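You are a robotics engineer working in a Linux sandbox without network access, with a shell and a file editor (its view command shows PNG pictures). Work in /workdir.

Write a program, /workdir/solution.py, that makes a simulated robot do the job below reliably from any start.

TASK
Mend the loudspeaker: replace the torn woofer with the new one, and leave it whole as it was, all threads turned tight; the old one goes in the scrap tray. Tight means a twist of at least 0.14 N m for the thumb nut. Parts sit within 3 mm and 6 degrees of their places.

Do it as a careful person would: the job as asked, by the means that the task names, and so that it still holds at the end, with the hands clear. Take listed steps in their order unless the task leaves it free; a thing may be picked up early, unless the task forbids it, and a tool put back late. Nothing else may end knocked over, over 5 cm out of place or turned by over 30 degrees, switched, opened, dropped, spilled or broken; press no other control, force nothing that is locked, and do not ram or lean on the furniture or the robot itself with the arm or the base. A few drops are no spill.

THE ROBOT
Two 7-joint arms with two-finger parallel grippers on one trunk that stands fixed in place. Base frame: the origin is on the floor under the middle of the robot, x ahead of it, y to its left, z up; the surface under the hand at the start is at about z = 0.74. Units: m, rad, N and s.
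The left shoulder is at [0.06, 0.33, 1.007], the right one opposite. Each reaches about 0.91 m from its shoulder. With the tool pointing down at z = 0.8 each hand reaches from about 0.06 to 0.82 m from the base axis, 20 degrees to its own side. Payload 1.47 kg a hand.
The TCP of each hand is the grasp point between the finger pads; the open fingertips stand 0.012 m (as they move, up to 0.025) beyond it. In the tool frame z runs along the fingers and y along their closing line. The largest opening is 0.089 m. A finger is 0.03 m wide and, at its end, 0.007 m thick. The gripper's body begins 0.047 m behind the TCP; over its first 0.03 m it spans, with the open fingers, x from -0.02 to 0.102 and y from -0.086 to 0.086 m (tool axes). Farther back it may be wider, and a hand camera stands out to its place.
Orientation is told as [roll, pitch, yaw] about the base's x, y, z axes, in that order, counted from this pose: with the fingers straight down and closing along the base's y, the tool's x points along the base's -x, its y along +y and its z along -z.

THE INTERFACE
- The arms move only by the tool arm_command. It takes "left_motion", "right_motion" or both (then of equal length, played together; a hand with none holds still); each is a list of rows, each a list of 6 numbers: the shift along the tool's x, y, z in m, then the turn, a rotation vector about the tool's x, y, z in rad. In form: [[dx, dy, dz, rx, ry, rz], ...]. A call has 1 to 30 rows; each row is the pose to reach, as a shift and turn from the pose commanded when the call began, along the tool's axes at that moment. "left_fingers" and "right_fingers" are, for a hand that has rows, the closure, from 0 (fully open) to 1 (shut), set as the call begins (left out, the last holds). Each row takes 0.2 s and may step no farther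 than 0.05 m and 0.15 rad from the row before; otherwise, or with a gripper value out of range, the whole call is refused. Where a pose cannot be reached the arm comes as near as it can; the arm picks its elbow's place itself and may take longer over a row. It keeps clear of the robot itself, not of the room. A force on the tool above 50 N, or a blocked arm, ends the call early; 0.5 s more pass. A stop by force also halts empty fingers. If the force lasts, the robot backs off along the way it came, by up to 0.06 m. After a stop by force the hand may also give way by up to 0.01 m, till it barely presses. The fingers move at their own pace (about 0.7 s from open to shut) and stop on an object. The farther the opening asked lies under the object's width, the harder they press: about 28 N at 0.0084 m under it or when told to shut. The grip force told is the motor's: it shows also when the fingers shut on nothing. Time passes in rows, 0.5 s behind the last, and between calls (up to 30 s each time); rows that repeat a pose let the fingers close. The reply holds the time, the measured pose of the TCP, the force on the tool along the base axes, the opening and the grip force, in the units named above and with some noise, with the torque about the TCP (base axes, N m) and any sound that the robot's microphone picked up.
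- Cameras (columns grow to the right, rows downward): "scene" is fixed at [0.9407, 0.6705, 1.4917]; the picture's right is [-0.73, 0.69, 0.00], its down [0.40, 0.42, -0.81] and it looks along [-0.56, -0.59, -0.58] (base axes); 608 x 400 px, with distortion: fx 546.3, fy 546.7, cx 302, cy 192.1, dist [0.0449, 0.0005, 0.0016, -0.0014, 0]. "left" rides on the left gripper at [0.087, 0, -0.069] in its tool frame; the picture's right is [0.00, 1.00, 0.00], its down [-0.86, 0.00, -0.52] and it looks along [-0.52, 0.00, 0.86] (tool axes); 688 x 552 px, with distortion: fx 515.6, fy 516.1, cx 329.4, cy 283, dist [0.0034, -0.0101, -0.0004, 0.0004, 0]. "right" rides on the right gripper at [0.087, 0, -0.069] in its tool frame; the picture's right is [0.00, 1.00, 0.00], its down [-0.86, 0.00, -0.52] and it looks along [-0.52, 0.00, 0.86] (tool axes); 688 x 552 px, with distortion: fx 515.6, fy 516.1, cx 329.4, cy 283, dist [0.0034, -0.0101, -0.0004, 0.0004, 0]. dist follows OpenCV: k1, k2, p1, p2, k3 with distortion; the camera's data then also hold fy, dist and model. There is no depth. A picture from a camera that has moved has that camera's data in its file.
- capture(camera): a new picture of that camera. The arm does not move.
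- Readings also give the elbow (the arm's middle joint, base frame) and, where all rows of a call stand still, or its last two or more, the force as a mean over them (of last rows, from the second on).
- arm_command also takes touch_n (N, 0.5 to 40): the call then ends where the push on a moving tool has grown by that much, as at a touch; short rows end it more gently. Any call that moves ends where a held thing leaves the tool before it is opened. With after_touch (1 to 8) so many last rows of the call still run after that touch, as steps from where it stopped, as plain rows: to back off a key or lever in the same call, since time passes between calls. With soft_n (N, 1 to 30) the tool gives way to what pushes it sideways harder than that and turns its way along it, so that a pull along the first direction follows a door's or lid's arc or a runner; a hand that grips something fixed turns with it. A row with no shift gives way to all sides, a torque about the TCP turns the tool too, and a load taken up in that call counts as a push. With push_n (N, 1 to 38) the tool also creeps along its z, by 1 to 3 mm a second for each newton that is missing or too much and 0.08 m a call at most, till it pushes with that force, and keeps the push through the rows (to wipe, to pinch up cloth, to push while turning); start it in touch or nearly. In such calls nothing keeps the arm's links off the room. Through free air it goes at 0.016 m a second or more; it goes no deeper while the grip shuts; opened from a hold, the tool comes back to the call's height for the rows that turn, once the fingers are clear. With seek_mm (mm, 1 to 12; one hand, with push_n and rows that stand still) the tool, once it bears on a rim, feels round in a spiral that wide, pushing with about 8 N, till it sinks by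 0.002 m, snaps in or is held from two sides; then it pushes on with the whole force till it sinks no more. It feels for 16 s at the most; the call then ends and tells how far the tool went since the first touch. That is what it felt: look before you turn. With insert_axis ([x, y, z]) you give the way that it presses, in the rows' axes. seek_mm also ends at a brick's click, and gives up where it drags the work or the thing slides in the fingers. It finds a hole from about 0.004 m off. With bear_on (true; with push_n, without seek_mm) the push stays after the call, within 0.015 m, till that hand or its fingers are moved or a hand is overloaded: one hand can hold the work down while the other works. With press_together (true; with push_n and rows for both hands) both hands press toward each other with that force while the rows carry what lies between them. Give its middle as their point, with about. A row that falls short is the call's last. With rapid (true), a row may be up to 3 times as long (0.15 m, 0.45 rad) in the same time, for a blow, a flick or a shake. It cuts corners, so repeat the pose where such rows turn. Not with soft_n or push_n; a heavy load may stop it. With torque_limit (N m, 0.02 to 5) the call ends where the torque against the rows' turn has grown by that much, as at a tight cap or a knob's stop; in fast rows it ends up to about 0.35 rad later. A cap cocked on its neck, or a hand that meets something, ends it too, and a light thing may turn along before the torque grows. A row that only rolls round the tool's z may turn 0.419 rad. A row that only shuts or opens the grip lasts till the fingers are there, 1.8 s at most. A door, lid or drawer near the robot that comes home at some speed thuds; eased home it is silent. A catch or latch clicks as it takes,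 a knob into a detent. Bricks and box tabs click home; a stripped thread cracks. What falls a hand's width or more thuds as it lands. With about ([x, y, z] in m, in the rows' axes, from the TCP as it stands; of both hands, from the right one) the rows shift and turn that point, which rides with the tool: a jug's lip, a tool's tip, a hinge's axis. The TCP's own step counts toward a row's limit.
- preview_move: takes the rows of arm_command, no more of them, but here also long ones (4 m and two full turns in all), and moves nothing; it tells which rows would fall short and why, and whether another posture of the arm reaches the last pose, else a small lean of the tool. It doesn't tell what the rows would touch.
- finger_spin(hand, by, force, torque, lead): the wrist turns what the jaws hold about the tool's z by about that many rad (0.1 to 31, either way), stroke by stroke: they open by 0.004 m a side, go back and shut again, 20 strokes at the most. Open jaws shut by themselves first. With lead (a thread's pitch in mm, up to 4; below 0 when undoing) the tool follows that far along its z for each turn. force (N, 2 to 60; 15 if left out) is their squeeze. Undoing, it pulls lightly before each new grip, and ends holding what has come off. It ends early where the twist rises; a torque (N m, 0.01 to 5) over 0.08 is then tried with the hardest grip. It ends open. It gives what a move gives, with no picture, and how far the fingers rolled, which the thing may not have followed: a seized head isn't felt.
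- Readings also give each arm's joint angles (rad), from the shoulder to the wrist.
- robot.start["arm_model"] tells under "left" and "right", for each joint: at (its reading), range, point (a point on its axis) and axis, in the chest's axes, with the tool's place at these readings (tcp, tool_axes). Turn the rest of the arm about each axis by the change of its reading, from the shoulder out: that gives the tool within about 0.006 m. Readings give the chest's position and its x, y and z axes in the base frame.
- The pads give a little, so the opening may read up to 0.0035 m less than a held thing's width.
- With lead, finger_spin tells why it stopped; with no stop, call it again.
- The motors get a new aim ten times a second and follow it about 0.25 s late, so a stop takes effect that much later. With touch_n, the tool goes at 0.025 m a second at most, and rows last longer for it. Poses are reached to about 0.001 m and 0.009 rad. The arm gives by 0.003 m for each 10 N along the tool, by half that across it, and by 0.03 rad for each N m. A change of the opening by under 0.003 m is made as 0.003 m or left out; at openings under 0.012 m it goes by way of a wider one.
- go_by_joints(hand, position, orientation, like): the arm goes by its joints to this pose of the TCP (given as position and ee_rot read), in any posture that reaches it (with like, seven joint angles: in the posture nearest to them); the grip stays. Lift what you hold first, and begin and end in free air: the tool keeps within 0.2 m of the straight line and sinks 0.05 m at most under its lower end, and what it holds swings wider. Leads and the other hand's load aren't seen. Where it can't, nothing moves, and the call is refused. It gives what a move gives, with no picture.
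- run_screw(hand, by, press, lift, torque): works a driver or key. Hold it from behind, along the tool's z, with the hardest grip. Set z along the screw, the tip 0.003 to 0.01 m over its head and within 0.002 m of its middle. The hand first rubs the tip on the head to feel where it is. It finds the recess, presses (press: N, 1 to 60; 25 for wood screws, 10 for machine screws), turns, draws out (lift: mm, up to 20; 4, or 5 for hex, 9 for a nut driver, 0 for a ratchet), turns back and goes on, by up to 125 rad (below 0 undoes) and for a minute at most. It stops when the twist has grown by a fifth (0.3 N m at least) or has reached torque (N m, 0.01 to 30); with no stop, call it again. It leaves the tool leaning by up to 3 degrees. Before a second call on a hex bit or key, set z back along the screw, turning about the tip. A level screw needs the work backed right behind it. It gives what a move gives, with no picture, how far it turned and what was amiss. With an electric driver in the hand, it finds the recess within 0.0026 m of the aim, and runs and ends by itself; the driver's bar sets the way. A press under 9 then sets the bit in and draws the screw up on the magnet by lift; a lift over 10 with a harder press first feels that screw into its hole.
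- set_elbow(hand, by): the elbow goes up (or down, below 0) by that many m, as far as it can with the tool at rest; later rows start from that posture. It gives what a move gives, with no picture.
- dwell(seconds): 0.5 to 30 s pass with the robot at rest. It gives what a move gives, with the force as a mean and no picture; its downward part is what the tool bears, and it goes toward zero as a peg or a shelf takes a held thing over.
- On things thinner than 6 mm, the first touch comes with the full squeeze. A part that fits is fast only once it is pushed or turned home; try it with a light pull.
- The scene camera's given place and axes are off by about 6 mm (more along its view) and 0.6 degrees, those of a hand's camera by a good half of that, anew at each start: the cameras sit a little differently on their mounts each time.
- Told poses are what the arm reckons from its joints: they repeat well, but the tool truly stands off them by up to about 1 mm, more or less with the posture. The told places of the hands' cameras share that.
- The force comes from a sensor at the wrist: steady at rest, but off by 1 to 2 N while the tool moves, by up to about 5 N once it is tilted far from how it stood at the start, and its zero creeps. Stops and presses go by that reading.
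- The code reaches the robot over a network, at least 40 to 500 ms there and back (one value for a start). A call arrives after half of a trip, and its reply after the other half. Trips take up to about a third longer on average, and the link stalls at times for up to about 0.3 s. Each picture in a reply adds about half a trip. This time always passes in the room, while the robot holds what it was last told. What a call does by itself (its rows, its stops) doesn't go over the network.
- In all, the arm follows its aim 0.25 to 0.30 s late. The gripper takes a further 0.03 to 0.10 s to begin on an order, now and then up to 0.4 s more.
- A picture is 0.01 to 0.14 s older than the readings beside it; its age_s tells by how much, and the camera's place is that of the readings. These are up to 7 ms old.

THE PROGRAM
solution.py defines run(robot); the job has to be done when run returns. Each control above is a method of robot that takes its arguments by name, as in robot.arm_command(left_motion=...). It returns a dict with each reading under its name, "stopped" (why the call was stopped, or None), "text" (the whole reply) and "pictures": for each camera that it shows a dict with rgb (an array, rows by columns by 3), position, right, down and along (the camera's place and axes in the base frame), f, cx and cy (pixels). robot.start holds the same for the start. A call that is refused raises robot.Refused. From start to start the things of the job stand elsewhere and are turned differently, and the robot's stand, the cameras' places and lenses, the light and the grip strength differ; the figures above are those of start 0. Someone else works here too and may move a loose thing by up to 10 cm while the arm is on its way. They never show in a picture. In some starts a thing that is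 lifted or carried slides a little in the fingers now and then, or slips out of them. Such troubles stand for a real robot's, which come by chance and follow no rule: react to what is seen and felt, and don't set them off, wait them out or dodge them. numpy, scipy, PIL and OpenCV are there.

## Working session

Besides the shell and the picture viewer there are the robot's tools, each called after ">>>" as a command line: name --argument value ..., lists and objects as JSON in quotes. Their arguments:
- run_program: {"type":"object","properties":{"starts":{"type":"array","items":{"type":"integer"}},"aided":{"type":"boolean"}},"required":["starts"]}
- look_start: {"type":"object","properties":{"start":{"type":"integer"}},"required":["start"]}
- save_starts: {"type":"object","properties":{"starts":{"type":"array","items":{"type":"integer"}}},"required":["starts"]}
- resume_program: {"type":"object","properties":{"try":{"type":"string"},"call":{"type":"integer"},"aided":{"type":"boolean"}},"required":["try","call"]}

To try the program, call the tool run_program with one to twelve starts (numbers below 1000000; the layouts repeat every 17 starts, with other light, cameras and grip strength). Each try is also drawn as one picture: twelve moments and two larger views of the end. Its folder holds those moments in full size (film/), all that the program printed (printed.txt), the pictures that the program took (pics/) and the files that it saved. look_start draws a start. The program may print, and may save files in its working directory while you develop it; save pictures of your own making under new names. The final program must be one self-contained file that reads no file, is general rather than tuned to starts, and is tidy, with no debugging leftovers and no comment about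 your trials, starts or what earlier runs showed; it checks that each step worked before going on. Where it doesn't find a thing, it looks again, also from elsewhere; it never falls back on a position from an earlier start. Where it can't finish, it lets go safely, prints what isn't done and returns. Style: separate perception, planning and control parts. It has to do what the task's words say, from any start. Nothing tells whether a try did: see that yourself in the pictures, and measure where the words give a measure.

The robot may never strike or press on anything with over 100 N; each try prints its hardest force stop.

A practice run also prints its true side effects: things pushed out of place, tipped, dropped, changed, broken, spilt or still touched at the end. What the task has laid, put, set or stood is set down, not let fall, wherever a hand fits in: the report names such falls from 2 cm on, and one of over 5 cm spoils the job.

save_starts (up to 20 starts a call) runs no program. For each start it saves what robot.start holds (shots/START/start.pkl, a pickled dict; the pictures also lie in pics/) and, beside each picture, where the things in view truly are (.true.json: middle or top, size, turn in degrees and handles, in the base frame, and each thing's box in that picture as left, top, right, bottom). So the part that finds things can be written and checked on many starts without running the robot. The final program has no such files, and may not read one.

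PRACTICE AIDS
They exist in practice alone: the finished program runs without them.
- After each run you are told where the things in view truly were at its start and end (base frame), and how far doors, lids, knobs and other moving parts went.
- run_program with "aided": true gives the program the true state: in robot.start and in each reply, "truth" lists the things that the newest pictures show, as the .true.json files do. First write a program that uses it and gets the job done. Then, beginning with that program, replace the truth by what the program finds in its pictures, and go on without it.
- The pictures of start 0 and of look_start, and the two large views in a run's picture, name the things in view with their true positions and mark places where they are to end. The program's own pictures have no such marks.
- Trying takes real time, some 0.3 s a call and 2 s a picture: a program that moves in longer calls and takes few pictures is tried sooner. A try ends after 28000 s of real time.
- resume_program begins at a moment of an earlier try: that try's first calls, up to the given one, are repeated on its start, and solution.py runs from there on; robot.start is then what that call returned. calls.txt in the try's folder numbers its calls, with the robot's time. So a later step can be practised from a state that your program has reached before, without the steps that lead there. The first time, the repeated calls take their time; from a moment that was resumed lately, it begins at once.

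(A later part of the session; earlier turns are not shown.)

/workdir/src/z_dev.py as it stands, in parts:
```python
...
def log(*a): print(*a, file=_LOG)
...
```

```bash
cd /workdir; cat > lg.sh <<'E'
#!/bin/bash
# usage: lg.sh run from to [width]
sed -n "$2,$3p" runs/$1/log.txt | sed -E 's/ +/ /g; s/\[ /[/g; s/ \]/]/g; s/ o \[(-?[0-9.]+) (-?[0-9.]+) (-?[0-9.]+)\]/ y\3/; s/np.float64//g; s/array//g; s/^([0-9]+ t[0-9]+) .*>([a-z_]+>[a-z_]+) p/\1 \2/; s/in row ([0-9]+) \(left hand\)/r\1/' | cut -c1-${4:-170}
E
grep -E "#|==|TROUBLE" runs/008_start0/log.txt | sed -E 's/ +/ /g; s/np.float64//g; s/array//g' | head -24 | cut -c1-230; echo;  grep -E "#|==|TROUBLE" runs/008_start15/log.txt | sed -E 's/ +/ /g; s/np.float64//g; s/array//g' | grep -v "recognise ('cabinet" | head -90 | cut -c1-200
```

```text
== STEP get_ready []
 # calibrate ((0.8618000242814418), ([-0.0015, -0.0021, -0.0036, 0.0015, 0.0018, -0.0034]))
 # recognise ('new woofer', 'p [0.4292 0.4017 0.7999] y 1.4 tilt 0.2 | err mm [ 0.8 -0.4 0.2] true yaw -119.0 tilt 0', 0.97)
 # recognise ('scrap tray', 'p [ 0.5175 -0.1777 0.7407] y 21.2 tilt 0.0 | err mm [1.5 0.3 0.7] true yaw -69.0 tilt 0', 0.97)
== STEP draw_near []
 # recognise ('cabinet', 'p [0.6187 0.1689 0.8618] y -77.3 tilt 0.0 | err mm [ 0.4 -0.1 -0.2] true yaw -78.0 tilt 0', 0.96)
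 # cabinet_exactly ('p [0.6186 0.169 0.8617] y -77.3 tilt 0.0 | err mm [ 0.3 -0.1 -0.3] true yaw -78.0 tilt 0', [0.92, 0.73, 0.65])
== STEP take_off_nut [0]
 # recognise ('cabinet', 'p [0.6187 0.1689 0.8618] y -77.3 tilt 0.0 | err mm [ 0.4 -0.1 -0.2] true yaw -78.0 tilt 0', 0.96)
 # cabinet_exactly ('p [0.6186 0.169 0.8617] y -77.3 tilt 0.0 | err mm [ 0.3 -0.1 -0.3] true yaw -78.0 tilt 0', [0.92, 0.73, 0.65])
 # nut_on_stud ('[(([0.632, 0.108, 0.868]), -78.0, 0), (([0.664, 0.211, 0.868]), -78.0, 0), (([0.559, 0.188, 0.868]), -78.0, 0)]', None)
 # recognise ('first thumb nut', 'p [0.6321 0.1085 0.8679] y 0.0 tilt 0.0 | err mm [ 0.1 0.5 -0.1] true yaw -78.0 tilt 0', 0.88)
 # close_on ('first thumb nut', 'moved', ([-0.1, -0.7, 0. ]))
 # pose_in_hand ('first thumb nut', 'p [0.633 0.1079 0.8683] y 0.0 tilt 1.0 | err mm [ 1. -0.1 0.3] true yaw -78.0 tilt 0', 'a 0.89', 'change', ([ 0.8, -0.3, 0.4]), (1.0))
TROUBLE 46 the first thumb nut is caught
 # recognise ('cabinet', 'p [0.6178 0.1685 0.8618] y -78.0 tilt 0.0 | err mm [ 0.6 -0.6 -0.2] true yaw -78.0 tilt 0', 0.96)
 # cabinet_exactly ('p [0.6178 0.1685 0.8617] y -77.9 tilt 0.0 | err mm [ 0.5 -0.6 -0.3] true yaw -78.0 tilt 0', [0.93, 0.74, 0.65])
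 # nut_on_stud ('[(([0.63 , 0.108, 0.868]), -78.0, 0), (([0.664, 0.21 , 0.868]), -78.0, 0), (([0.558, 0.188, 0.868]), -78.0, 0)]', None)
 # recognise ('first thumb nut', 'p [0.6306 0.1078 0.8678] y 0.0 tilt 0.0 | err mm [ 0.6 -0.2 -0.2] true yaw -78.0 tilt 0', 0.89)
TROUBLE 61 the fingers met something on the way to the first thumb nut
 # recognise ('cabinet', 'p [0.6177 0.1685 0.8618] y -78.0 tilt 0.0 | err mm [ 0.5 -0.5 -0.2] true yaw -78.0 tilt 0', 0.96)
 # cabinet_exactly ('p [0.6177 0.1686 0.8617] y -78.0 tilt 0.0 | err mm [ 0.4 -0.5 -0.3] true yaw -78.0 tilt 0', [0.92, 0.73, 0.64])
 # nut_on_stud ('[(([0.63 , 0.108, 0.868]), -78.0, 0), (([0.664, 0.21 , 0.868]), -78.0, 0), (([0.558, 0.188, 0.868]), -78.0, 0)]', None)
 # recognise ('first thumb nut', 'p [0.6306 0.1079 0.868 ] y 0.0 tilt 0.0 | err mm [ 0.6 -0.1 -0. ] true yaw -78.0 tilt 0', 0.89)

== STEP get_ready []
 # calibrate ((0.8622999336102676), ([0.0002, 0.0016, 0.0063, 0.0041, 0.0002, 0.0001]))
 # recognise ('new woofer', 'p [0.4804 0.481 0.7999] y 32.0 tilt 0.0 | err mm [ 0.7 -0. 0.2] true yaw -88.0 tilt 0', 0.97)
 # recognise ('scrap tray', 'p [ 0.5811 -0.061 0.7412] y 32.7 tilt 0.0 | err mm [ 2.1 -0. 1.2] true yaw -58.0 tilt 0', 0.97)
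== STEP draw_near []
 # cabinet_exactly ('p [0.7149 0.2532 0.8622] y -135.4 tilt 0.0 | err mm [0.7 0.1 0.2] true yaw -136.0 tilt 0', [0.9, 0.72, 0.58])
 # close_on ('guard', 'moved', ([-0. , -0.1, -0.1]))
 # cabinet_exactly ('p [0.6855 0.2622 0.8621] y -130.0 tilt 0.0 | err mm [ 0.5 -0.9 0.1] true yaw -130.0 tilt 0', [0.91, 0.73, 0.61])
== STEP take_off_nut [0]
 # cabinet_exactly ('p [0.6855 0.2622 0.8621] y -130.0 tilt 0.0 | err mm [ 0.5 -0.9 0.1] true yaw -130.0 tilt 0', [0.91, 0.73, 0.61])
 # nut_on_stud ('p [0.6453 0.2146 0.8681] y 0.0 tilt 0.0 | err mm [ 0.3 -0.4 0.1] true yaw -130.0 tilt 0', (([-0.3, -0.1, 5.8]), 0.87))
 # cabinet_exactly ('p [0.6856 0.2625 0.8622] y -130.0 tilt 0.0 | err mm [ 0.6 -0.7 0.2] true yaw -130.0 tilt 0', [0.91, 0.76, 0.64])
 # nut_on_stud ('[(([0.605, 0.229, 0.862]), -130.0, 0), (([0.747, 0.251, 0.868]), -130.0, 0), (([0.664, 0.321, 0.868]), -130.0, 0)]', None)
 # recognise ('first thumb nut', 'p [0.6063 0.2285 0.8621] y -58.8 tilt 0.4 | err mm [ 1.3 -0.5 0.1] true yaw -130.0 tilt 0', 0.88)
== STEP take_off_nut [1]
 # cabinet_exactly ('p [0.6856 0.2625 0.8622] y -130.0 tilt 0.0 | err mm [ 0.6 -0.7 0.2] true yaw -130.0 tilt 0', [0.91, 0.76, 0.64])
 # nut_on_stud ('p [0.7467 0.2518 0.8685] y 0.0 tilt 0.0 | err mm [-0.3 0.8 0.5] true yaw -130.0 tilt 0', (([0. , 0.1, 6.2]), 0.85))
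 # cabinet_exactly ('p [0.6855 0.2625 0.8623] y -129.9 tilt 0.0 | err mm [ 0.5 -0.7 0.3] true yaw -130.0 tilt 0', [0.92, 0.8, 0.68])
 # nut_on_stud ('[(([0.605, 0.229, 0.862]), -130.0, 0), (([0.667, 0.178, 0.862]), -82.0, 0), (([0.664, 0.321, 0.868]), -130.0, 0)]', None)
 # recognise ('second thumb nut', 'p [0.6677 0.1776 0.8623] y -62.1 tilt 0.0 | err mm [ 0.7 -0.4 0.3] true yaw -82.0 tilt 0', 0.85)
== STEP take_off_nut [2]
 # cabinet_exactly ('p [0.6855 0.2625 0.8623] y -129.9 tilt 0.0 | err mm [ 0.5 -0.7 0.3] true yaw -130.0 tilt 0', [0.92, 0.8, 0.68])
 # nut_on_stud ('p [0.6641 0.3209 0.8682] y 0.0 tilt 0.0 | err mm [ 0.1 -0.1 0.2] true yaw -130.0 tilt 0', (([-0.2, 0.2, 5.9]), 0.84))
 # cabinet_exactly ('p [0.6854 0.262 0.8619] y -130.1 tilt 0.0 | err mm [ 0.4 -1.2 -0.1] true yaw -130.0 tilt 0', [0.9, 0.78, 0.67])
 # nut_on_stud ('[(([0.605, 0.229, 0.862]), -130.0, 0), (([0.667, 0.178, 0.862]), -82.0, 0), (([0.683, 0.345, 0.862]), 173.0, 0)]', None)
 # recognise ('third thumb nut', 'p [0.6822 0.345 0.8613] y -86.9 tilt 0.0 | err mm [-0.8 -0. -0.7] true yaw 173.0 tilt 0', 0.85)
== STEP take_off_guard []
 # recognise ('guard', 'p [0.6854 0.2618 0.8658] y -129.9 tilt 0.3 | err mm [0.9 0.5 0.3] true yaw -130.0 tilt 0', 0.91)
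 # free_place [0.6754 0.502 0.7403]
 # cabinet_exactly ('p [0.6855 0.2622 0.8619] y -130.0 tilt 0.0 | err mm [ 0.5 -1. -0.1] true yaw -130.0 tilt 0', [0.9, 0.77, 0.67])
 # recognise ('guard', 'p [0.6855 0.2621 0.8659] y -129.9 tilt 0.3 | err mm [1. 0.7 0.4] true yaw -130.0 tilt 0', 0.91)
 # close_on ('guard', 'moved', ([-0.2, -0.1, -0. ]))
 # pose_in_hand ('guard', 'p [0.6853 0.2622 0.8654] y -130.1 tilt 0.3 | err mm [ 0.8 -0.1 -0.1] true yaw -130.0 tilt 0', 'a 0.84', 'change', ([-0.2, -0.1, -0.5]), (0.3))
 # pose_in_hand ('guard', 'p [0.6744 0.502 0.7741] y -105.0 tilt 0.5 | err mm [ 0.5 0.2 -0.4] true yaw -105.0 tilt 0', 'a 0.85', 'change', ([ 0.2, 0.2, -0. ]), (0.1))
 # check_hold False
 # recognise ('guard', 'p [0.6757 0.5023 0.7399] y -105.0 tilt 0.5 | err mm [0.9 0.5 0.4] true yaw -105.0 tilt 0', 0.93)
== STEP scrap_woofer []
 # recognise ('scrap tray', 'p [ 0.5811 -0.0619 0.7396] y 32.8 tilt 0.0 | err mm [ 2.1 -0.9 -0.4] true yaw -58.0 tilt 0', 0.97)
 # recognise ('torn woofer', 'p [0.6857 0.2628 0.8619] y -129.9 tilt 0.0 | err mm [1.2 0.4 0.2] true yaw -130.0 tilt 0', 0.96)
 # scrap_plan (([ 0.5811, -0.0619, 0.7996]), 0)
 # close_on ('torn woofer', 'moved', ([-0.3, -0.1, -0. ]))
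 # pose_in_hand ('torn woofer', 'p [0.6851 0.2635 0.8619] y -130.2 tilt 0.3 | err mm [0.5 0.2 0.2] true yaw -131.0 tilt 0', 'a 0.89', 'change', ([-0.2, -0.6, -0.1]), (0.3))
 # pose_in_hand ('torn woofer', 'p [ 0.5814 -0.0608 0.8352] y -155.4 tilt 0.5 | err mm [ 0. 0.3 -0.5] true yaw -156.0 tilt 0', 'a 0.97', 'change', ([ 0.6, 0.1, -0.9]), (0.1))
 # check_hold SLID
 # recognise ('scrap tray', 'p [ 0.582 -0.0611 0.7389] y 32.8 tilt 0.0 | err mm [ 3. -0.1 -1.1] true yaw -58.0 tilt 0', 0.95)
 # recognise ('torn woofer', 'p [ 0.5827 -0.0609 0.8006] y -155.5 tilt 0.1 | err mm [1.3 0.3 0.9] true yaw -156.0 tilt 0', 0.98)
== STEP fit ['new woofer', 0.0]
 # cabinet_exactly ('p [0.6856 0.2626 0.8623] y -129.9 tilt 0.0 | err mm [ 0.6 -0.6 0.3] true yaw -130.0 tilt 0', [0.36, 0.44, 0.91])
 # recognise ('new woofer', 'p [0.4804 0.4808 0.7998] y -88.1 tilt 0.2 | err mm [ 0.7 -0.2 0.1] true yaw -88.0 tilt 0', 0.97)
 # close_on ('new woofer', 'moved', ([-0.3, 0. , -0.1]))
 # pose_in_hand ('new woofer', 'p [0.4798 0.481 0.7998] y -88.1 tilt 0.1 | err mm [0. 0. 0.1] true yaw -88.0 tilt 0', 'a 0.98', 'change', ([ 0.1, -0.2, 0. ]), (0.1))
 # pose_in_hand ('new woofer', 'p [0.6847 0.2624 0.949 ] y -130.0 tilt 0.4 | err mm [ 0.2 0. -0.7] true yaw -130.0 tilt 0', 'a 0.89', 'change', ([ 0. , -0. , 0.1]), (0.2))
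 # check_hold False
 # pose_in_hand ('new woofer', 'p [0.6841 0.2622 0.8799] y -130.0 tilt 0.5 | err mm [-0.4 -0.1 0.2] true yaw -130.0 tilt 0', 'a 0.88', 'change', ([-0.1, -0.6, 0.2]), (0.3))
 # check_hold False
 # cabinet_exactly ('p [0.6861 0.2627 0.8621] y -130.0 tilt 0.0 | err mm [ 1.1 -0.4 0.1] true yaw -130.0 tilt 0', [0.6, 0.92, 0.74])
 # recognise ('new woofer', 'p [0.6862 0.2628 0.8621] y -130.1 tilt 0.1 | err mm [ 0.7 -0.6 0.4] true yaw -130.0 tilt 0', 0.96)
== STEP fit ['guard', 0.004]
 # cabinet_exactly ('p [0.6861 0.2627 0.8621] y -130.0 tilt 0.0 | err mm [ 1.1 -0.4 0.1] true yaw -130.0 tilt 0', [0.6, 0.92, 0.74])
 # recognise ('guard', 'p [0.6758 0.5022 0.7399] y -104.9 tilt 0.4 | err mm [1. 0.4 0.4] true yaw -105.0 tilt 0', 0.94)
 # close_on ('guard', 'moved', ([-0.9, 0.2, 0. ]))
 # pose_in_hand ('guard', 'p [0.675 0.5028 0.7399] y -105.1 tilt 0.4 | err mm [ 0.2 0. -0.6] true yaw -105.0 tilt 0', 'a 0.85', 'change', ([-0.4, -0.1, -0. ]), (0.4))
 # pose_in_hand ('guard', 'p [0.6849 0.263 0.8923] y -130.1 tilt 0.6 | err mm [ 0.4 -0.4 -0.2] true yaw -130.0 tilt 0', 'a 0.85', 'change', ([ 0.9, -0.1, 0.2]), (0.1))
 # check_hold False
 # pose_in_hand ('guard', 'p [0.6851 0.2631 0.8792] y -130.1 tilt 0.4 | err mm [ 0.6 -0.3 -0.3] true yaw -130.0 tilt 0', 'a 0.86', 'change', ([ 0.6, -0.5, 0. ]), (0.1))
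 # check_hold False
 # cabinet_exactly ('p [0.6863 0.2627 0.8621] y -130.1 tilt 0.0 | err mm [ 1.3 -0.4 0.1] true yaw -130.0 tilt 0', [0.91, 0.81, 0.69])
 # recognise ('guard', 'p [0.6865 0.2627 0.8661] y -129.9 tilt 0.4 | err mm [1. 0.4 0.6] true yaw -130.0 tilt 0', 0.92)
== STEP put_on_nut [0]
 # cabinet_exactly ('p [0.6863 0.2627 0.8622] y -130.1 tilt 0.0 | err mm [ 1.3 -0.4 0.2] true yaw -130.0 tilt 0', [0.91, 0.81, 0.69])
 # nut_on_stud ('[(([0.605, 0.229, 0.862]), -130.0, 0), (([0.667, 0.178, 0.862]), -82.0, 0), (([0.683, 0.345, 0.862]), 173.0, 0)]', None)
 # recognise ('first thumb nut', 'p [0.6064 0.2284 0.8621] y -58.8 tilt 0.4 | err mm [ 1.4 -0.6 0.1] true yaw -130.0 tilt 0', 0.89)
 # close_on ('first thumb nut', 'moved', ([-1.5, 0.9, 0. ]))
 # pose_in_hand ('first thumb nut', 'p [0.6049 0.2292 0.8623] y -58.8 tilt 1.0 | err mm [-0.1 0.2 0.3] true yaw -130.0 tilt 0', 'a 0.76', 'change', ([ 0.1, -0.1, -0. ]), (1.0))
 # pose_in_hand ('first thumb nut', 'p [0.6466 0.2169 0.8797] y -94.9 tilt 1.3 | err mm [0.6 1.9 1.7] true yaw -166.0 tilt 0', 'a 0.85', 'change', ([-1.3, 0.2, 0.8]), (2.4))
 # check_hold False
TROUBLE 359 the first thumb nut is still caught on its stud
 # cabinet_exactly ('p [0.6861 0.2628 0.8621] y -129.9 tilt 0.0 | err mm [ 1.1 -0.3 0.1] true yaw -130.0 tilt 0', [0.91, 0.76, 0.64])
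 # nut_on_stud ('p [0.6455 0.2148 0.8735] y 0.0 tilt 0.0 | err mm [ 0.5 -0.2 0.5] true yaw -61.0 tilt 0', (([-0.8, -0.5, 11.2]), 0.9))
TROUBLE 383 the first thumb nut is still caught on its stud
 # cabinet_exactly ('p [0.6863 0.2629 0.862 ] y -129.9 tilt 0.0 | err mm [ 1.3 -0.2 0. ] true yaw -130.0 tilt 0', [0.9, 0.76, 0.63])
 # nut_on_stud ('p [0.6457 0.2148 0.8727] y 0.0 tilt 0.0 | err mm [ 0.7 -0.2 -0.3] true yaw 41.0 tilt 0', (([-0.8, -0.5, 10.4]), 0.89))
TROUBLE 400 the first thumb nut is still caught on its stud
 # cabinet_exactly ('p [0.6862 0.2627 0.862 ] y -129.9 tilt 0.0 | err mm [ 1.2 -0.5 -0. ] true yaw -130.0 tilt 0', [0.9, 0.76, 0.63])
 # nut_on_stud ('p [0.6456 0.2146 0.872 ] y 0.0 tilt 0.0 | err mm [ 0.6 -0.4 -0. ] true yaw 144.0 tilt 0', (([-0.8, -0.5, 9.7]), 0.87))
 # cabinet_exactly ('p [0.6862 0.2628 0.862 ] y -130.0 tilt 0.0 | err mm [ 1.2 -0.4 -0. ] true yaw -130.0 tilt 0', [0.9, 0.76, 0.61])
 # nut_on_stud ('p [0.6455 0.2147 0.8679] y 0.0 tilt 0.0 | err mm [ 0.5 -0.3 -0.1] true yaw 175.0 tilt 0', (([-0.9, -0.6, 5.6]), 0.88))
== STEP put_on_nut [1]
 # cabinet_exactly ('p [0.6862 0.2628 0.862 ] y -130.0 tilt 0.0 | err mm [ 1.2 -0.4 -0. ] true yaw -130.0 tilt 0', [0.9, 0.76, 0.61])
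 # nut_on_stud ('[(([0.645, 0.215, 0.868]), 175.0, 0), (([0.667, 0.178, 0.862]), -82.0, 0), (([0.683, 0.345, 0.862]), 173.0, 0)]', None)
```

```bash
cd /workdir && ls && wc -l src/*.py && cat src/a_head.py src/b_see.py
```

```text
base.py
cam.py
ex1.py
ex2.py
final.py
geo.py
lay.py
lg.sh
mk.sh
mock.py
mont.py
pics
pt.py
runs
shots
solution.py
src
start0
t1.py
t10.py
t11.py
t12.py
t2.py
t3.py
t4.py
t5.py
t6.py
t7.py
t8.py
t9.py
tmp
vw.py
   77 src/a_head.py
  401 src/b_see.py
  173 src/c_plan.py
  112 src/d_arm.py
  309 src/e_bench.py
  330 src/f_job.py
   82 src/z_dev.py
 1484 total
"""Replace a loudspeaker's torn woofer with the new one.

The file has three parts: perception (edge models of the parts, fitted to the
pictures), planning (reach, wrist angles, places to put things) and control
(moves of one arm, and the job's steps built from them).
"""
from collections import namedtuple
from functools import partial

import cv2
import numpy as np
from scipy.spatial.transform import Rotation

UP = np.array([0.0, 0.0, 1.0])
THIRDS = np.radians([0.0, 120.0, 240.0])


def heading(angle):
    return np.array([np.cos(angle), np.sin(angle), 0.0])


def wrap(angle, period=2 * np.pi):
    return (angle + period / 2) % period - period / 2


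def turn(vector):
    return Rotation.from_rotvec(vector).as_matrix()


def at_height(point, z):
    return np.array([point[0], point[1], z])


def apart(a, b):
    """Distance of two points as seen from above."""
    return float(np.hypot(a[0] - b[0], a[1] - b[1]))


def outside(dx, dy):
    """Distance from a rectangle, given how far a point lies beyond its sides (below 0: inside it)."""
    return np.hypot(np.maximum(dx, 0), np.maximum(dy, 0)) + np.minimum(np.maximum(dx, dy), 0)


class Pose(namedtuple("Pose", "p R")):
    """A place p and axes R."""

    @staticmethod
    def level(point, yaw=0.0):
        return Pose(np.array(point, float), turn(yaw * UP))

    def __matmul__(self, other):
        return Pose(self.p + self.R @ other.p, self.R @ other.R)

    def inverse(self):
        return Pose(-self.R.T @ self.p, self.R.T)

    def point(self, local):
        return self.p + np.asarray(local, float) @ self.R.T

    def nudged(self, step):
        """Shifted along its own axes by step[:3] and turned about them by step[3:]."""
        return self @ Pose(np.array(step[:3], float), turn(step[3:]))

    def lifted(self, height):
        """Shifted along its own z."""
        return self.shifted(height * self.R[:, 2])

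    def shifted(self, step):
        return Pose(self.p + step, self.R)

    @property
    def yaw(self):
        return float(np.arctan2(self.R[1, 0], self.R[0, 0]))

    @property
    def tilt(self):
        return float(np.arccos(np.clip(self.R[2, 2], -1, 1)))


# --------------------------------------------------------------------------
# The parts
#
# The cabinet's frame lies in its baffle, on the woofer's axis, with x toward
# the tweeter. The frames of woofer, guard and nut lie in their seating faces.
# --------------------------------------------------------------------------

TABLE_Z = 0.74
CABINET_HEIGHT = 0.122
CABINET_BACK, CABINET_FRONT, CABINET_SIDE = -0.083, 0.167, 0.0775
STUDS = np.array([0.062 * heading(a) for a in THIRDS])
STUD_HEIGHT = 0.013
FLANGE = 0.004              # thickness of a woofer's flange
WOOFER_DEPTH = 0.056        # from the flange down to the magnet's foot
KNOB_TOP = 0.037
NUT_SEAT = 0.006            # a tight nut's foot, over the baffle
NUT_LOOSE = 0.012           # the foot of a nut that only rests on its stud
NUT_HEIGHT = 0.018
TRAY_FLOOR, TRAY_RIM, TRAY_HALF = 0.004, 0.025, 0.09
PITCH = 0.001


def arc(radius, z, count, centre=(0, 0), span=(0, 2 * np.pi), wall=0.0):
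    """Edge points as rows of place, outward normal and the height of the wall below them."""
    angles = span[0] + (span[1] - span[0]) * (np.arange(count) + 0.5) / count
    normals = np.array([heading(a) for a in angles])
    return np.c_[at_height(centre, z) + radius * normals, normals, np.full(count, wall)]


def rectangle(back, front, side, z, pitch=0.009):
    corners = np.array([[front, -side, z], [front, side, z], [back, side, z], [back, -side, z]])
    rows = []
    for a, b in zip(corners, np.roll(corners, -1, axis=0)):
        length = np.linalg.norm(b - a)
        along = (b - a) / length
        for s in np.linspace(0.015, length - 0.015, int(length / pitch)):
            rows.append(np.r_[a + s * along, np.cross(along, UP), 0.0])
    return np.array(rows)


def eared_rim(z, wall):
    rim = [arc(0.0565, z, 20, span=(a + 0.22, a + 1.87), wall=wall) for a in THIRDS]
    ears = [arc(0.009, z, 12, stud, (a - 1.9, a + 1.9), wall) for a, stud in zip(THIRDS, STUDS)]
    return np.vstack(rim + ears)


def raised(edges, z):
    return edges + np.r_[z * UP, np.zeros(4)]


BOX_EDGES = np.vstack([rectangle(-0.0823, 0.166, 0.0768, -0.0027),
                       arc(0.0307, 0.002, 36, (0.1192, 0), wall=0.002)])
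STUD_EDGES = np.vstack([arc(0.0021, STUD_HEIGHT, 10, stud) for stud in STUDS])
POCKET_EDGES = arc(0.0461, 0.0, 60)
WOOFER_EDGES = np.vstack([eared_rim(0.0036, 0.0036), arc(0.0418, 0.0032, 60)])
RING_EDGES = np.vstack([arc(0.0496, 0.0017, 54), eared_rim(0.0017, 0.0)])
KNOB_EDGES = arc(0.0109, 0.0363, 24)
NUT_EDGES = np.vstack([arc(0.0101, 0.0174, 32), arc(0.0105, 0.0166, 24, wall=0.0095)])

# The cabinet whole, without its guard, and empty.
CABINET_STAGES = (np.vstack([BOX_EDGES, raised(RING_EDGES[:114], FLANGE), raised(KNOB_EDGES, FLANGE)]),
                  np.vstack([BOX_EDGES, WOOFER_EDGES, STUD_EDGES]),
                  np.vstack([BOX_EDGES, POCKET_EDGES, STUD_EDGES]))


class Part(namedtuple("Part", "name edges plane period grip width")):
    """A kind of thing.

    plane is the height at which most of its edges lie, period the turn after which it looks the
    same, grip the TCP's height over its frame when it is held, width the opening in that grip.
    """

    def spread(self, rise, lean=0.0):
        """How far a fit may move it, along and about its own axes."""
        return np.array([0.01, 0.01, rise, lean, lean, 0.1 * (self.period > 0)])


NEW_WOOFER = Part("new woofer", WOOFER_EDGES, 0.003, THIRDS[1], 0.026, 0.0236)
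OLD_WOOFER = NEW_WOOFER._replace(name="torn woofer")
GUARD = Part("guard", np.vstack([RING_EDGES, KNOB_EDGES]), 0.0017, THIRDS[1], 0.0518, 0.0226)
NUT = Part("thumb nut", NUT_EDGES, 0.0174, 0.0, 0.032, 0.0212)
NUTS = [NUT._replace(name=f"{which} thumb nut") for which in ("first", "second", "third")]
SCRAP_TRAY = Part("scrap tray", rectangle(-0.089, 0.089, 0.089, 0.024), 0.024, np.pi / 2, None, None)
CABINET = Part("cabinet", BOX_EDGES, 0.0, 2 * np.pi, None, None)
LOUDSPEAKER = CABINET._replace(edges=CABINET_STAGES[0])


def from_cabinet(cabinet, points):
    """How far points lie outside the cabinet's outline (below 0: inside it)."""
    local = cabinet.inverse().point(points)
    along = np.maximum(CABINET_BACK - local[..., 0], local[..., 0] - CABINET_FRONT)
    return outside(along, np.abs(local[..., 1]) - CABINET_SIDE)


# --------------------------------------------------------------------------
# Perception
# --------------------------------------------------------------------------

HAND_CAMERA = Pose(np.array([0.087, 0.0, -0.069]),
                   np.array([[0, 1, 0], [-0.857, 0, -0.516], [-0.516, 0, 0.857]]).T)
MOUNT_SPREAD = np.r_[[0.003] * 3, [0.006] * 3]
ANY_WAY = np.array([0.01, 0.01, 0.01, 0.1, 0.1, 0.1])
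PADS = 0.02                 # how far beyond the TCP the pads pinch

# A part as found: its pose, how well the picture's edges agree (0 to 1), the share in view.
Sighting = namedtuple("Sighting", "pose agreement share")


def fingertip(opening):
    """How far the fingertips stand beyond the TCP."""
    return 0.025 - 0.013 * (max(opening - 0.025, 0) / 0.064) ** 2


def slants(tones, floor):
    """Per pixel, the direction of the edge as a doubled angle, damped where it is faint."""
    gx = cv2.Sobel(tones, cv2.CV_32F, 1, 0, scale=0.125)
    gy = cv2.Sobel(tones, cv2.CV_32F, 0, 1, scale=0.125)
    xx, yy, xy = (gx * gx).sum(2), (gy * gy).sum(2), (gx * gy).sum(2)
    return np.dstack([xx - yy, 2 * xy]) / (xx + yy + floor ** 2)[..., None]


def doubled(normals):
    x, y = normals[:, 0], normals[:, 1]
    return np.c_[x * x - y * y, 2 * x * y]


def sample(image, pixels):
    return cv2.remap(image, pixels.astype(np.float32), None, cv2.INTER_LINEAR)


class Picture:
    """A picture with its camera. `mount` corrects the camera's told pose."""

    def __init__(self, shot, mount=None, opening=None):
        self.shot = shot
        self.mount = np.zeros(6) if mount is None else mount
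        u, _, vt = np.linalg.svd(np.array([shot["right"], shot["down"], shot["along"]], float).T)
        self.told = Pose(np.array(shot["position"], float), u @ vt)
        logs = np.log(cv2.GaussianBlur(shot["rgb"].astype(np.float32), (0, 0), 0.9) + 20)
        red, green, blue = cv2.split(logs)
        self.tones = np.dstack([logs.mean(2), red - blue, green - (red + blue) / 2])
        self.slants = slants(self.tones, 0.015)
        self.clear = np.ones(logs.shape[:2], np.uint8)
        if opening is not None:
            self._hide_fingers(opening)

    def _hide_fingers(self, opening):
        tip = fingertip(opening)
        finger = np.array([[0.012, 0, tip], [0.012, 0.007, tip], [-0.014, 0, tip],
                           [-0.016, 0, tip - 0.03], [-0.016, 0, -0.03], [0.012, 0.016, tip - 0.04],
                           [0.012, 0.022, tip - 0.06]]) + [0, opening / 2, 0]
        for side in (-1, 1):
            pixels = self._lens(HAND_CAMERA.inverse().point(finger * [1, side, 1]))
            cv2.fillConvexPoly(self.clear, cv2.convexHull(pixels.round().astype(np.int32)), 0)
        self.clear = cv2.erode(self.clear, np.ones((13, 13), np.uint8))

    def _lens(self, points):
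        shot = self.shot
        k1, k2, p1, p2, k3 = shot.get("dist", np.zeros(5))
        depth = np.maximum(points[..., 2], 1e-4)
        x, y = (np.clip(points[..., i] / depth, -1.5, 1.5) for i in (0, 1))
        r = x * x + y * y
        u = x * k + 2 * p1 * x * y + p2 * (r + 2 * x * x)
        v = y * k + p1 * (r + 2 * y * y) + 2 * p2 * x * y
        return np.stack([shot["cx"] + shot["f"] * u, shot["cy"] + shot.get("fy", shot["f"]) * v], -1)

    def camera(self, mount=None):
        return self.told.nudged(self.mount if mount is None else mount)

    def project(self, points, mount=None):
        return self._lens(self.camera(mount).inverse().point(points))

    def in_view(self, pixels):
        return sample(self.clear, pixels) > 0

    def colours(self, points):
        """The colours at those of the points that are in view."""
        pixels = self.project(points)[None]
        return sample(self.shot["rgb"], pixels)[self.in_view(pixels)].astype(float)

    def from_above(self, centre, half, grain):
        """The tones of a level square round centre (columns along x, rows along y), and what of it is in view."""
        steps = grain * np.arange(-round(half / grain), round(half / grain) + 1)
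        x, y = np.meshgrid(steps, steps)
        pixels = self.project(centre + np.dstack([x, y, 0 * x]))
        blur = 0.4 * grain * self.shot["f"] / np.linalg.norm(self.told.p - centre)
        return sample(cv2.GaussianBlur(self.tones, (0, 0), blur), pixels), self.in_view(pixels)

    def trace(self, edges, pose):
        """Where the edges should show: their points in the part's frame, pixels and pixel normals."""
        facing = ((pose.inverse().point(self.camera().p) - edges[:, :3]) * edges[:, 3:6]).sum(1) > 0
        points = edges[:, :3] - np.outer(facing * edges[:, 6], UP)
        pixels = self.project(pose.point(points))
        along = self.project(pose.point(points + 1e-4 * np.cross(UP, edges[:, 3:6]))) - pixels
        along /= np.linalg.norm(along, axis=1, keepdims=True) + 1e-12
        return points, pixels, along[:, ::-1] * [1, -1]

    def nearest_edges(self, pixels, normals, reach):
        """The best edge within reach along each normal, and a weight for it."""
        steps = np.arange(-reach - 1, reach + 1.01, 0.5)
        line = pixels[:, None] + normals[:, None] * steps[None, :, None]
        along = (normals[:, ::-1] * [1, -1])[:, None]
        profile = sum(sample(self.tones, line + k * along) for k in (-1.5, 0, 1.5)) / 3
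        slope, steps = np.linalg.norm(profile[:, 2:] - profile[:, :-2], axis=2), steps[2:-2]
        before, here, after = slope[:, :-2], slope[:, 1:-1], slope[:, 2:]
        merit = here * (here >= before) * (here > after) * np.exp(-(steps / reach) ** 2)
        best = np.arange(len(pixels)), merit.argmax(1)
        a, b, c = before[best], here[best], after[best]
        offset = steps[best[1]] + 0.25 * (a - c) / np.minimum(a - 2 * b + c, -1e-6)
        found = (merit[best] > 0) & self.in_view(line).all(1)
        return pixels + normals * (found * offset)[:, None], found * b * b / (b * b + 0.03 ** 2)


def judge(pictures, edges, pose):
    marks = []
    for picture in pictures:
        _, pixels, normals = picture.trace(edges, pose)
        agree = (sample(picture.slants, pixels[None])[0] * doubled(normals)).sum(1)
        marks.extend(agree[picture.in_view(pixels[None])[0]])
    return Sighting(pose, float(np.mean(marks)) if marks else 0.0, len(marks) / len(edges) / len(pictures))


def narrowing(reach):
    """Search widths in pixels, from reach down."""
    return [3, 3] if reach <= 3 else [reach] + narrowing(int(0.7 * reach))


def refine(pictures, edges, guess, spread, reaches, calibrate=False):
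    """Fit the edges to the pictures. With calibrate, the mount that they share is fitted too."""
    spread = np.r_[spread, MOUNT_SPREAD * calibrate]
    free = np.flatnonzero(spread)
    state = np.r_[np.zeros(6), pictures[0].mount]
    for reach in reaches:
        matches = []
        for picture in pictures:
            points, pixels, normals = picture.trace(edges, guess.nudged(state[:6]))
            matches.append((picture, points, normals, *picture.nearest_edges(pixels, normals, reach)))

        def misses(x):
            pose = guess.nudged(x[:6])
            return np.concatenate([((picture.project(pose.point(points), x[6:]) - found) * normals).sum(1)
                                   for picture, points, normals, found, _ in matches])

        miss, trust = misses(state), np.concatenate([match[-1] for match in matches])
        slopes = np.array([(misses(state + 1e-5 * np.eye(12)[i]) - miss) / 1e-5 for i in free]).T
        prior, step = spread[free] ** -2.0, np.zeros(len(free))
        for _ in range(6):
            weight = trust / (1 + (4 * (miss + slopes @ step) / reach) ** 2) / (reach / 2) ** 2
            step = np.linalg.solve(slopes.T @ (slopes * weight[:, None]) + np.diag(prior),
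                                   -slopes.T @ (weight * miss) - prior * state[free])
        state[free] += step
        for picture in pictures:
            picture.mount = state[6:].copy()
    return judge(pictures, edges, guess.nudged(state[:6]))


def candidates(picture, part, centre, radius, count):
    """Level poses at centre's height, within radius of it, where the part's flat edges show best.

    Also tells by about how many pixels they may be off.
    """
    edges = part.edges[np.abs(part.edges[:, 2] - part.plane) < 0.007]
    extent = np.hypot(edges[:, 0], edges[:, 1]).max()
    pixel = np.linalg.norm(picture.told.p - centre) / picture.shot["f"]
    grain = max(pixel, extent / 60, radius / 160)
    span, margin = round(radius / grain), round(extent / grain) + 1
    tones, seen = picture.from_above(centre + part.plane * UP, (span + margin) * grain, grain)
    field = slants(tones, 0.02) * cv2.erode(seen.astype(np.uint8), np.ones((5, 5), np.uint8))[..., None]
    field = cv2.GaussianBlur(field, (0, 0), 0.8)
    best = np.full((2 * span + 1,) * 2, -np.inf)
    best_yaw = np.zeros_like(best)
    for yaw in np.linspace(0, part.period, int(part.period / 0.06) + 1, endpoint=False):
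        spin = turn(yaw * UP)
        columns, rows = ((edges[:, :3] @ spin.T)[:, :2] / grain).round().astype(int).T + margin
        template = np.zeros((2 * margin + 1, 2 * margin + 1, 2), np.float32)
        np.add.at(template, (rows, columns), doubled(edges[:, 3:6] @ spin.T))
        score = cv2.matchTemplate(field, template, cv2.TM_CCORR)
        best_yaw[score > best] = yaw
        best = np.maximum(best, score)
    poses = []
    for _ in range(count):
        row, column = np.unravel_index(best.argmax(), best.shape)
        poses.append(Pose.level(centre + grain * np.array([column - span, row - span, 0]), best_yaw[row, column]))
        cv2.circle(best, (int(column), int(row)), max(3, margin // 3), -1e9, -1)
    return poses, max(5, round(2.5 * grain / pixel))


def hue_shares(picture, pose, radii, z):
    """Of a ring on a part: the shares that are yellow and red."""
    rgb = picture.colours(pose.point(np.vstack([arc(r, z, 24)[:, :3] for r in radii])))
    if len(rgb) == 0:
        return 0.0, 0.0
    red, green, blue = rgb.T
    return np.mean((blue < 0.5 * green) & (green > 0.5 * red)), np.mean((green < 0.5 * red) & (blue > 0.6 * green))


def is_brass(rgb):
    red, green, blue = np.moveaxis(np.asarray(rgb, float), -1, 0)
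    return (blue < 0.48 * red) & (blue < 0.7 * green) & (green < 0.95 * red)


def coloured_as(picture, part, pose):
    if part is NEW_WOOFER:
        return hue_shares(picture, pose, (0.03, 0.037), 0.0)[0] > 0.5
    if part is OLD_WOOFER:
        return hue_shares(picture, pose, (0.03, 0.037), 0.0)[0] < 0.2
    if part is SCRAP_TRAY:
        return hue_shares(picture, pose, (0.06, 0.075), TRAY_FLOOR)[1] > 0.4
    if part in NUTS:
        top = picture.colours(pose.point(arc(0.007, NUT_HEIGHT, 24)[:, :3]))
        return is_brass(top).sum() > 0.5 * len(top)
    return True


def ranked(sightings):
    return sorted((s for s in sightings if s.share > 0.35), key=lambda s: -s.agreement * s.share ** 0.5)


def detect(picture, part, centre, radius):
    """Sightings of the part at about centre's height and within radius of it, the best first."""
    guesses, reach = candidates(picture, part, centre, radius, 4)
    found = ranked(refine([picture], part.edges, guess, part.spread(0.002), narrowing(reach)) for guess in guesses)
    return [s for s in found if coloured_as(picture, part, s.pose)]


def recognise(pictures, part, lead, others=()):
    """The part's pose near the lead, as the pictures show it together, or None. It is not at one of the others."""
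    guesses = [lead] + [s.pose for picture in pictures for s in detect(picture, part, lead.p, 0.04)[:3]]
    spread = part.spread(0.004, 0.05 * (part.period == THIRDS[1]))
    for found in ranked(refine(pictures, part.edges, guess, spread, narrowing(12)) for guess in guesses):
        if (found.agreement > 0.6 and all(apart(found.pose.p, other) > 0.012 for other in others)
                and any(coloured_as(picture, part, found.pose) for picture in pictures)):
            turns = wrap(found.pose.yaw - lead.yaw, part.period or 1e-9) + lead.yaw - found.pose.yaw
            return found.pose.nudged([0, 0, 0, 0, 0, turns])
    return None


def cabinet_exactly(pictures, pose):
    """The cabinet's pose, sharpened by whatever its woofer opening holds."""
    best = ranked(refine(pictures, edges, pose, CABINET.spread(0.0005), narrowing(5)) for edges in CABINET_STAGES)
    return best[0].pose if best and best[0].agreement > 0.72 else pose


def nut_on_stud(pictures, stud):
    """The pose of the nut on this stud, or None."""
    guesses = [Pose.level(stud + foot * UP) for foot in (NUT_SEAT, NUT_LOOSE)]
    for found in ranked(refine(pictures, NUT.edges, guess, NUT.spread(0.003), narrowing(8)) for guess in guesses):
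        if (found.agreement > 0.5 and apart(found.pose.p, stud) < 0.004
                and all(coloured_as(picture, NUTS[0], found.pose) for picture in pictures)):
            return found.pose
    return None


def pose_in_hand(picture, part, hand, expected):
    """The best sighting of a held part, which may have slid or swung between the pads."""
    spread = np.array([0.004, 0.0005, 0.004, 0.0, 0.3, 0.0]) if part in NUTS else ANY_WAY
    best = refine([picture], part.edges, expected, spread, narrowing(6))
    if best.agreement > 0.8:
        return best
    pads = hand.nudged([0, 0, -PADS, 0, 0, 0])
    grasp = pads.inverse() @ expected
    others = ranked(refine([picture], part.edges, pads.nudged([along, 0, -down, 0, swing, 0]) @ grasp,
                           spread, narrowing(12))
                    for swing in np.radians([0, -12, 12, -28, 28, -45, 45])
                    for along, down in ((0, 0), (-0.003, 0), (0.003, 0), (0, 0.004), (-0.005, 0.002), (0.005, 0.002)))
    return others[0] if others and others[0].agreement > best.agreement + 0.08 else best


class TableMap:
    """Where round the cabinet the pictures have shown bare table top."""

    HALF, GRAIN = 0.5, 0.005

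    def __init__(self, cabinet):
        self.cabinet = cabinet
        self.centre = cabinet.p - CABINET_HEIGHT * UP
        steps = self.GRAIN * np.arange(-round(self.HALF / self.GRAIN), round(self.HALF / self.GRAIN) + 1)
        x, y = np.meshgrid(steps, steps)
        self.points = self.centre + np.dstack([x, y, 0 * x])
        self.bare = np.zeros(x.shape, bool)

    def add(self, picture):
        """Bare table is coloured like the ground beside the cabinet, and joined to it without an edge."""
        tones, seen = picture.from_above(self.centre, self.HALF, self.GRAIN)
        gap = from_cabinet(self.cabinet, self.points)
        beside = seen & (gap > 0.03) & (gap < 0.2) & (self.points[..., 0] > self.centre[0])
        if beside.sum() < 200:
            return
        lighter = beside & (tones[..., 0] >= np.median(tones[beside][:, 0]))
        alike = (np.abs(tones - np.median(tones[lighter], axis=0)) < [0.5, 0.15, 0.07]).all(2)
        even = cv2.morphologyEx(tones[..., 0], cv2.MORPH_GRADIENT, np.ones((3, 3))) < 0.14
        _, patches = cv2.connectedComponents((seen & alike & even).astype(np.uint8), connectivity=4)
        self.bare |= (patches > 0) & np.isin(patches, patches[beside])

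    def clear_places(self, radius):
        """The points that have nothing but bare table within radius."""
        bare = cv2.medianBlur(np.pad(self.bare, 2).astype(np.uint8), 3)
        return self.points[cv2.distanceTransform(bare, cv2.DIST_L2, 5)[2:-2, 2:-2] * self.GRAIN > radius]
```

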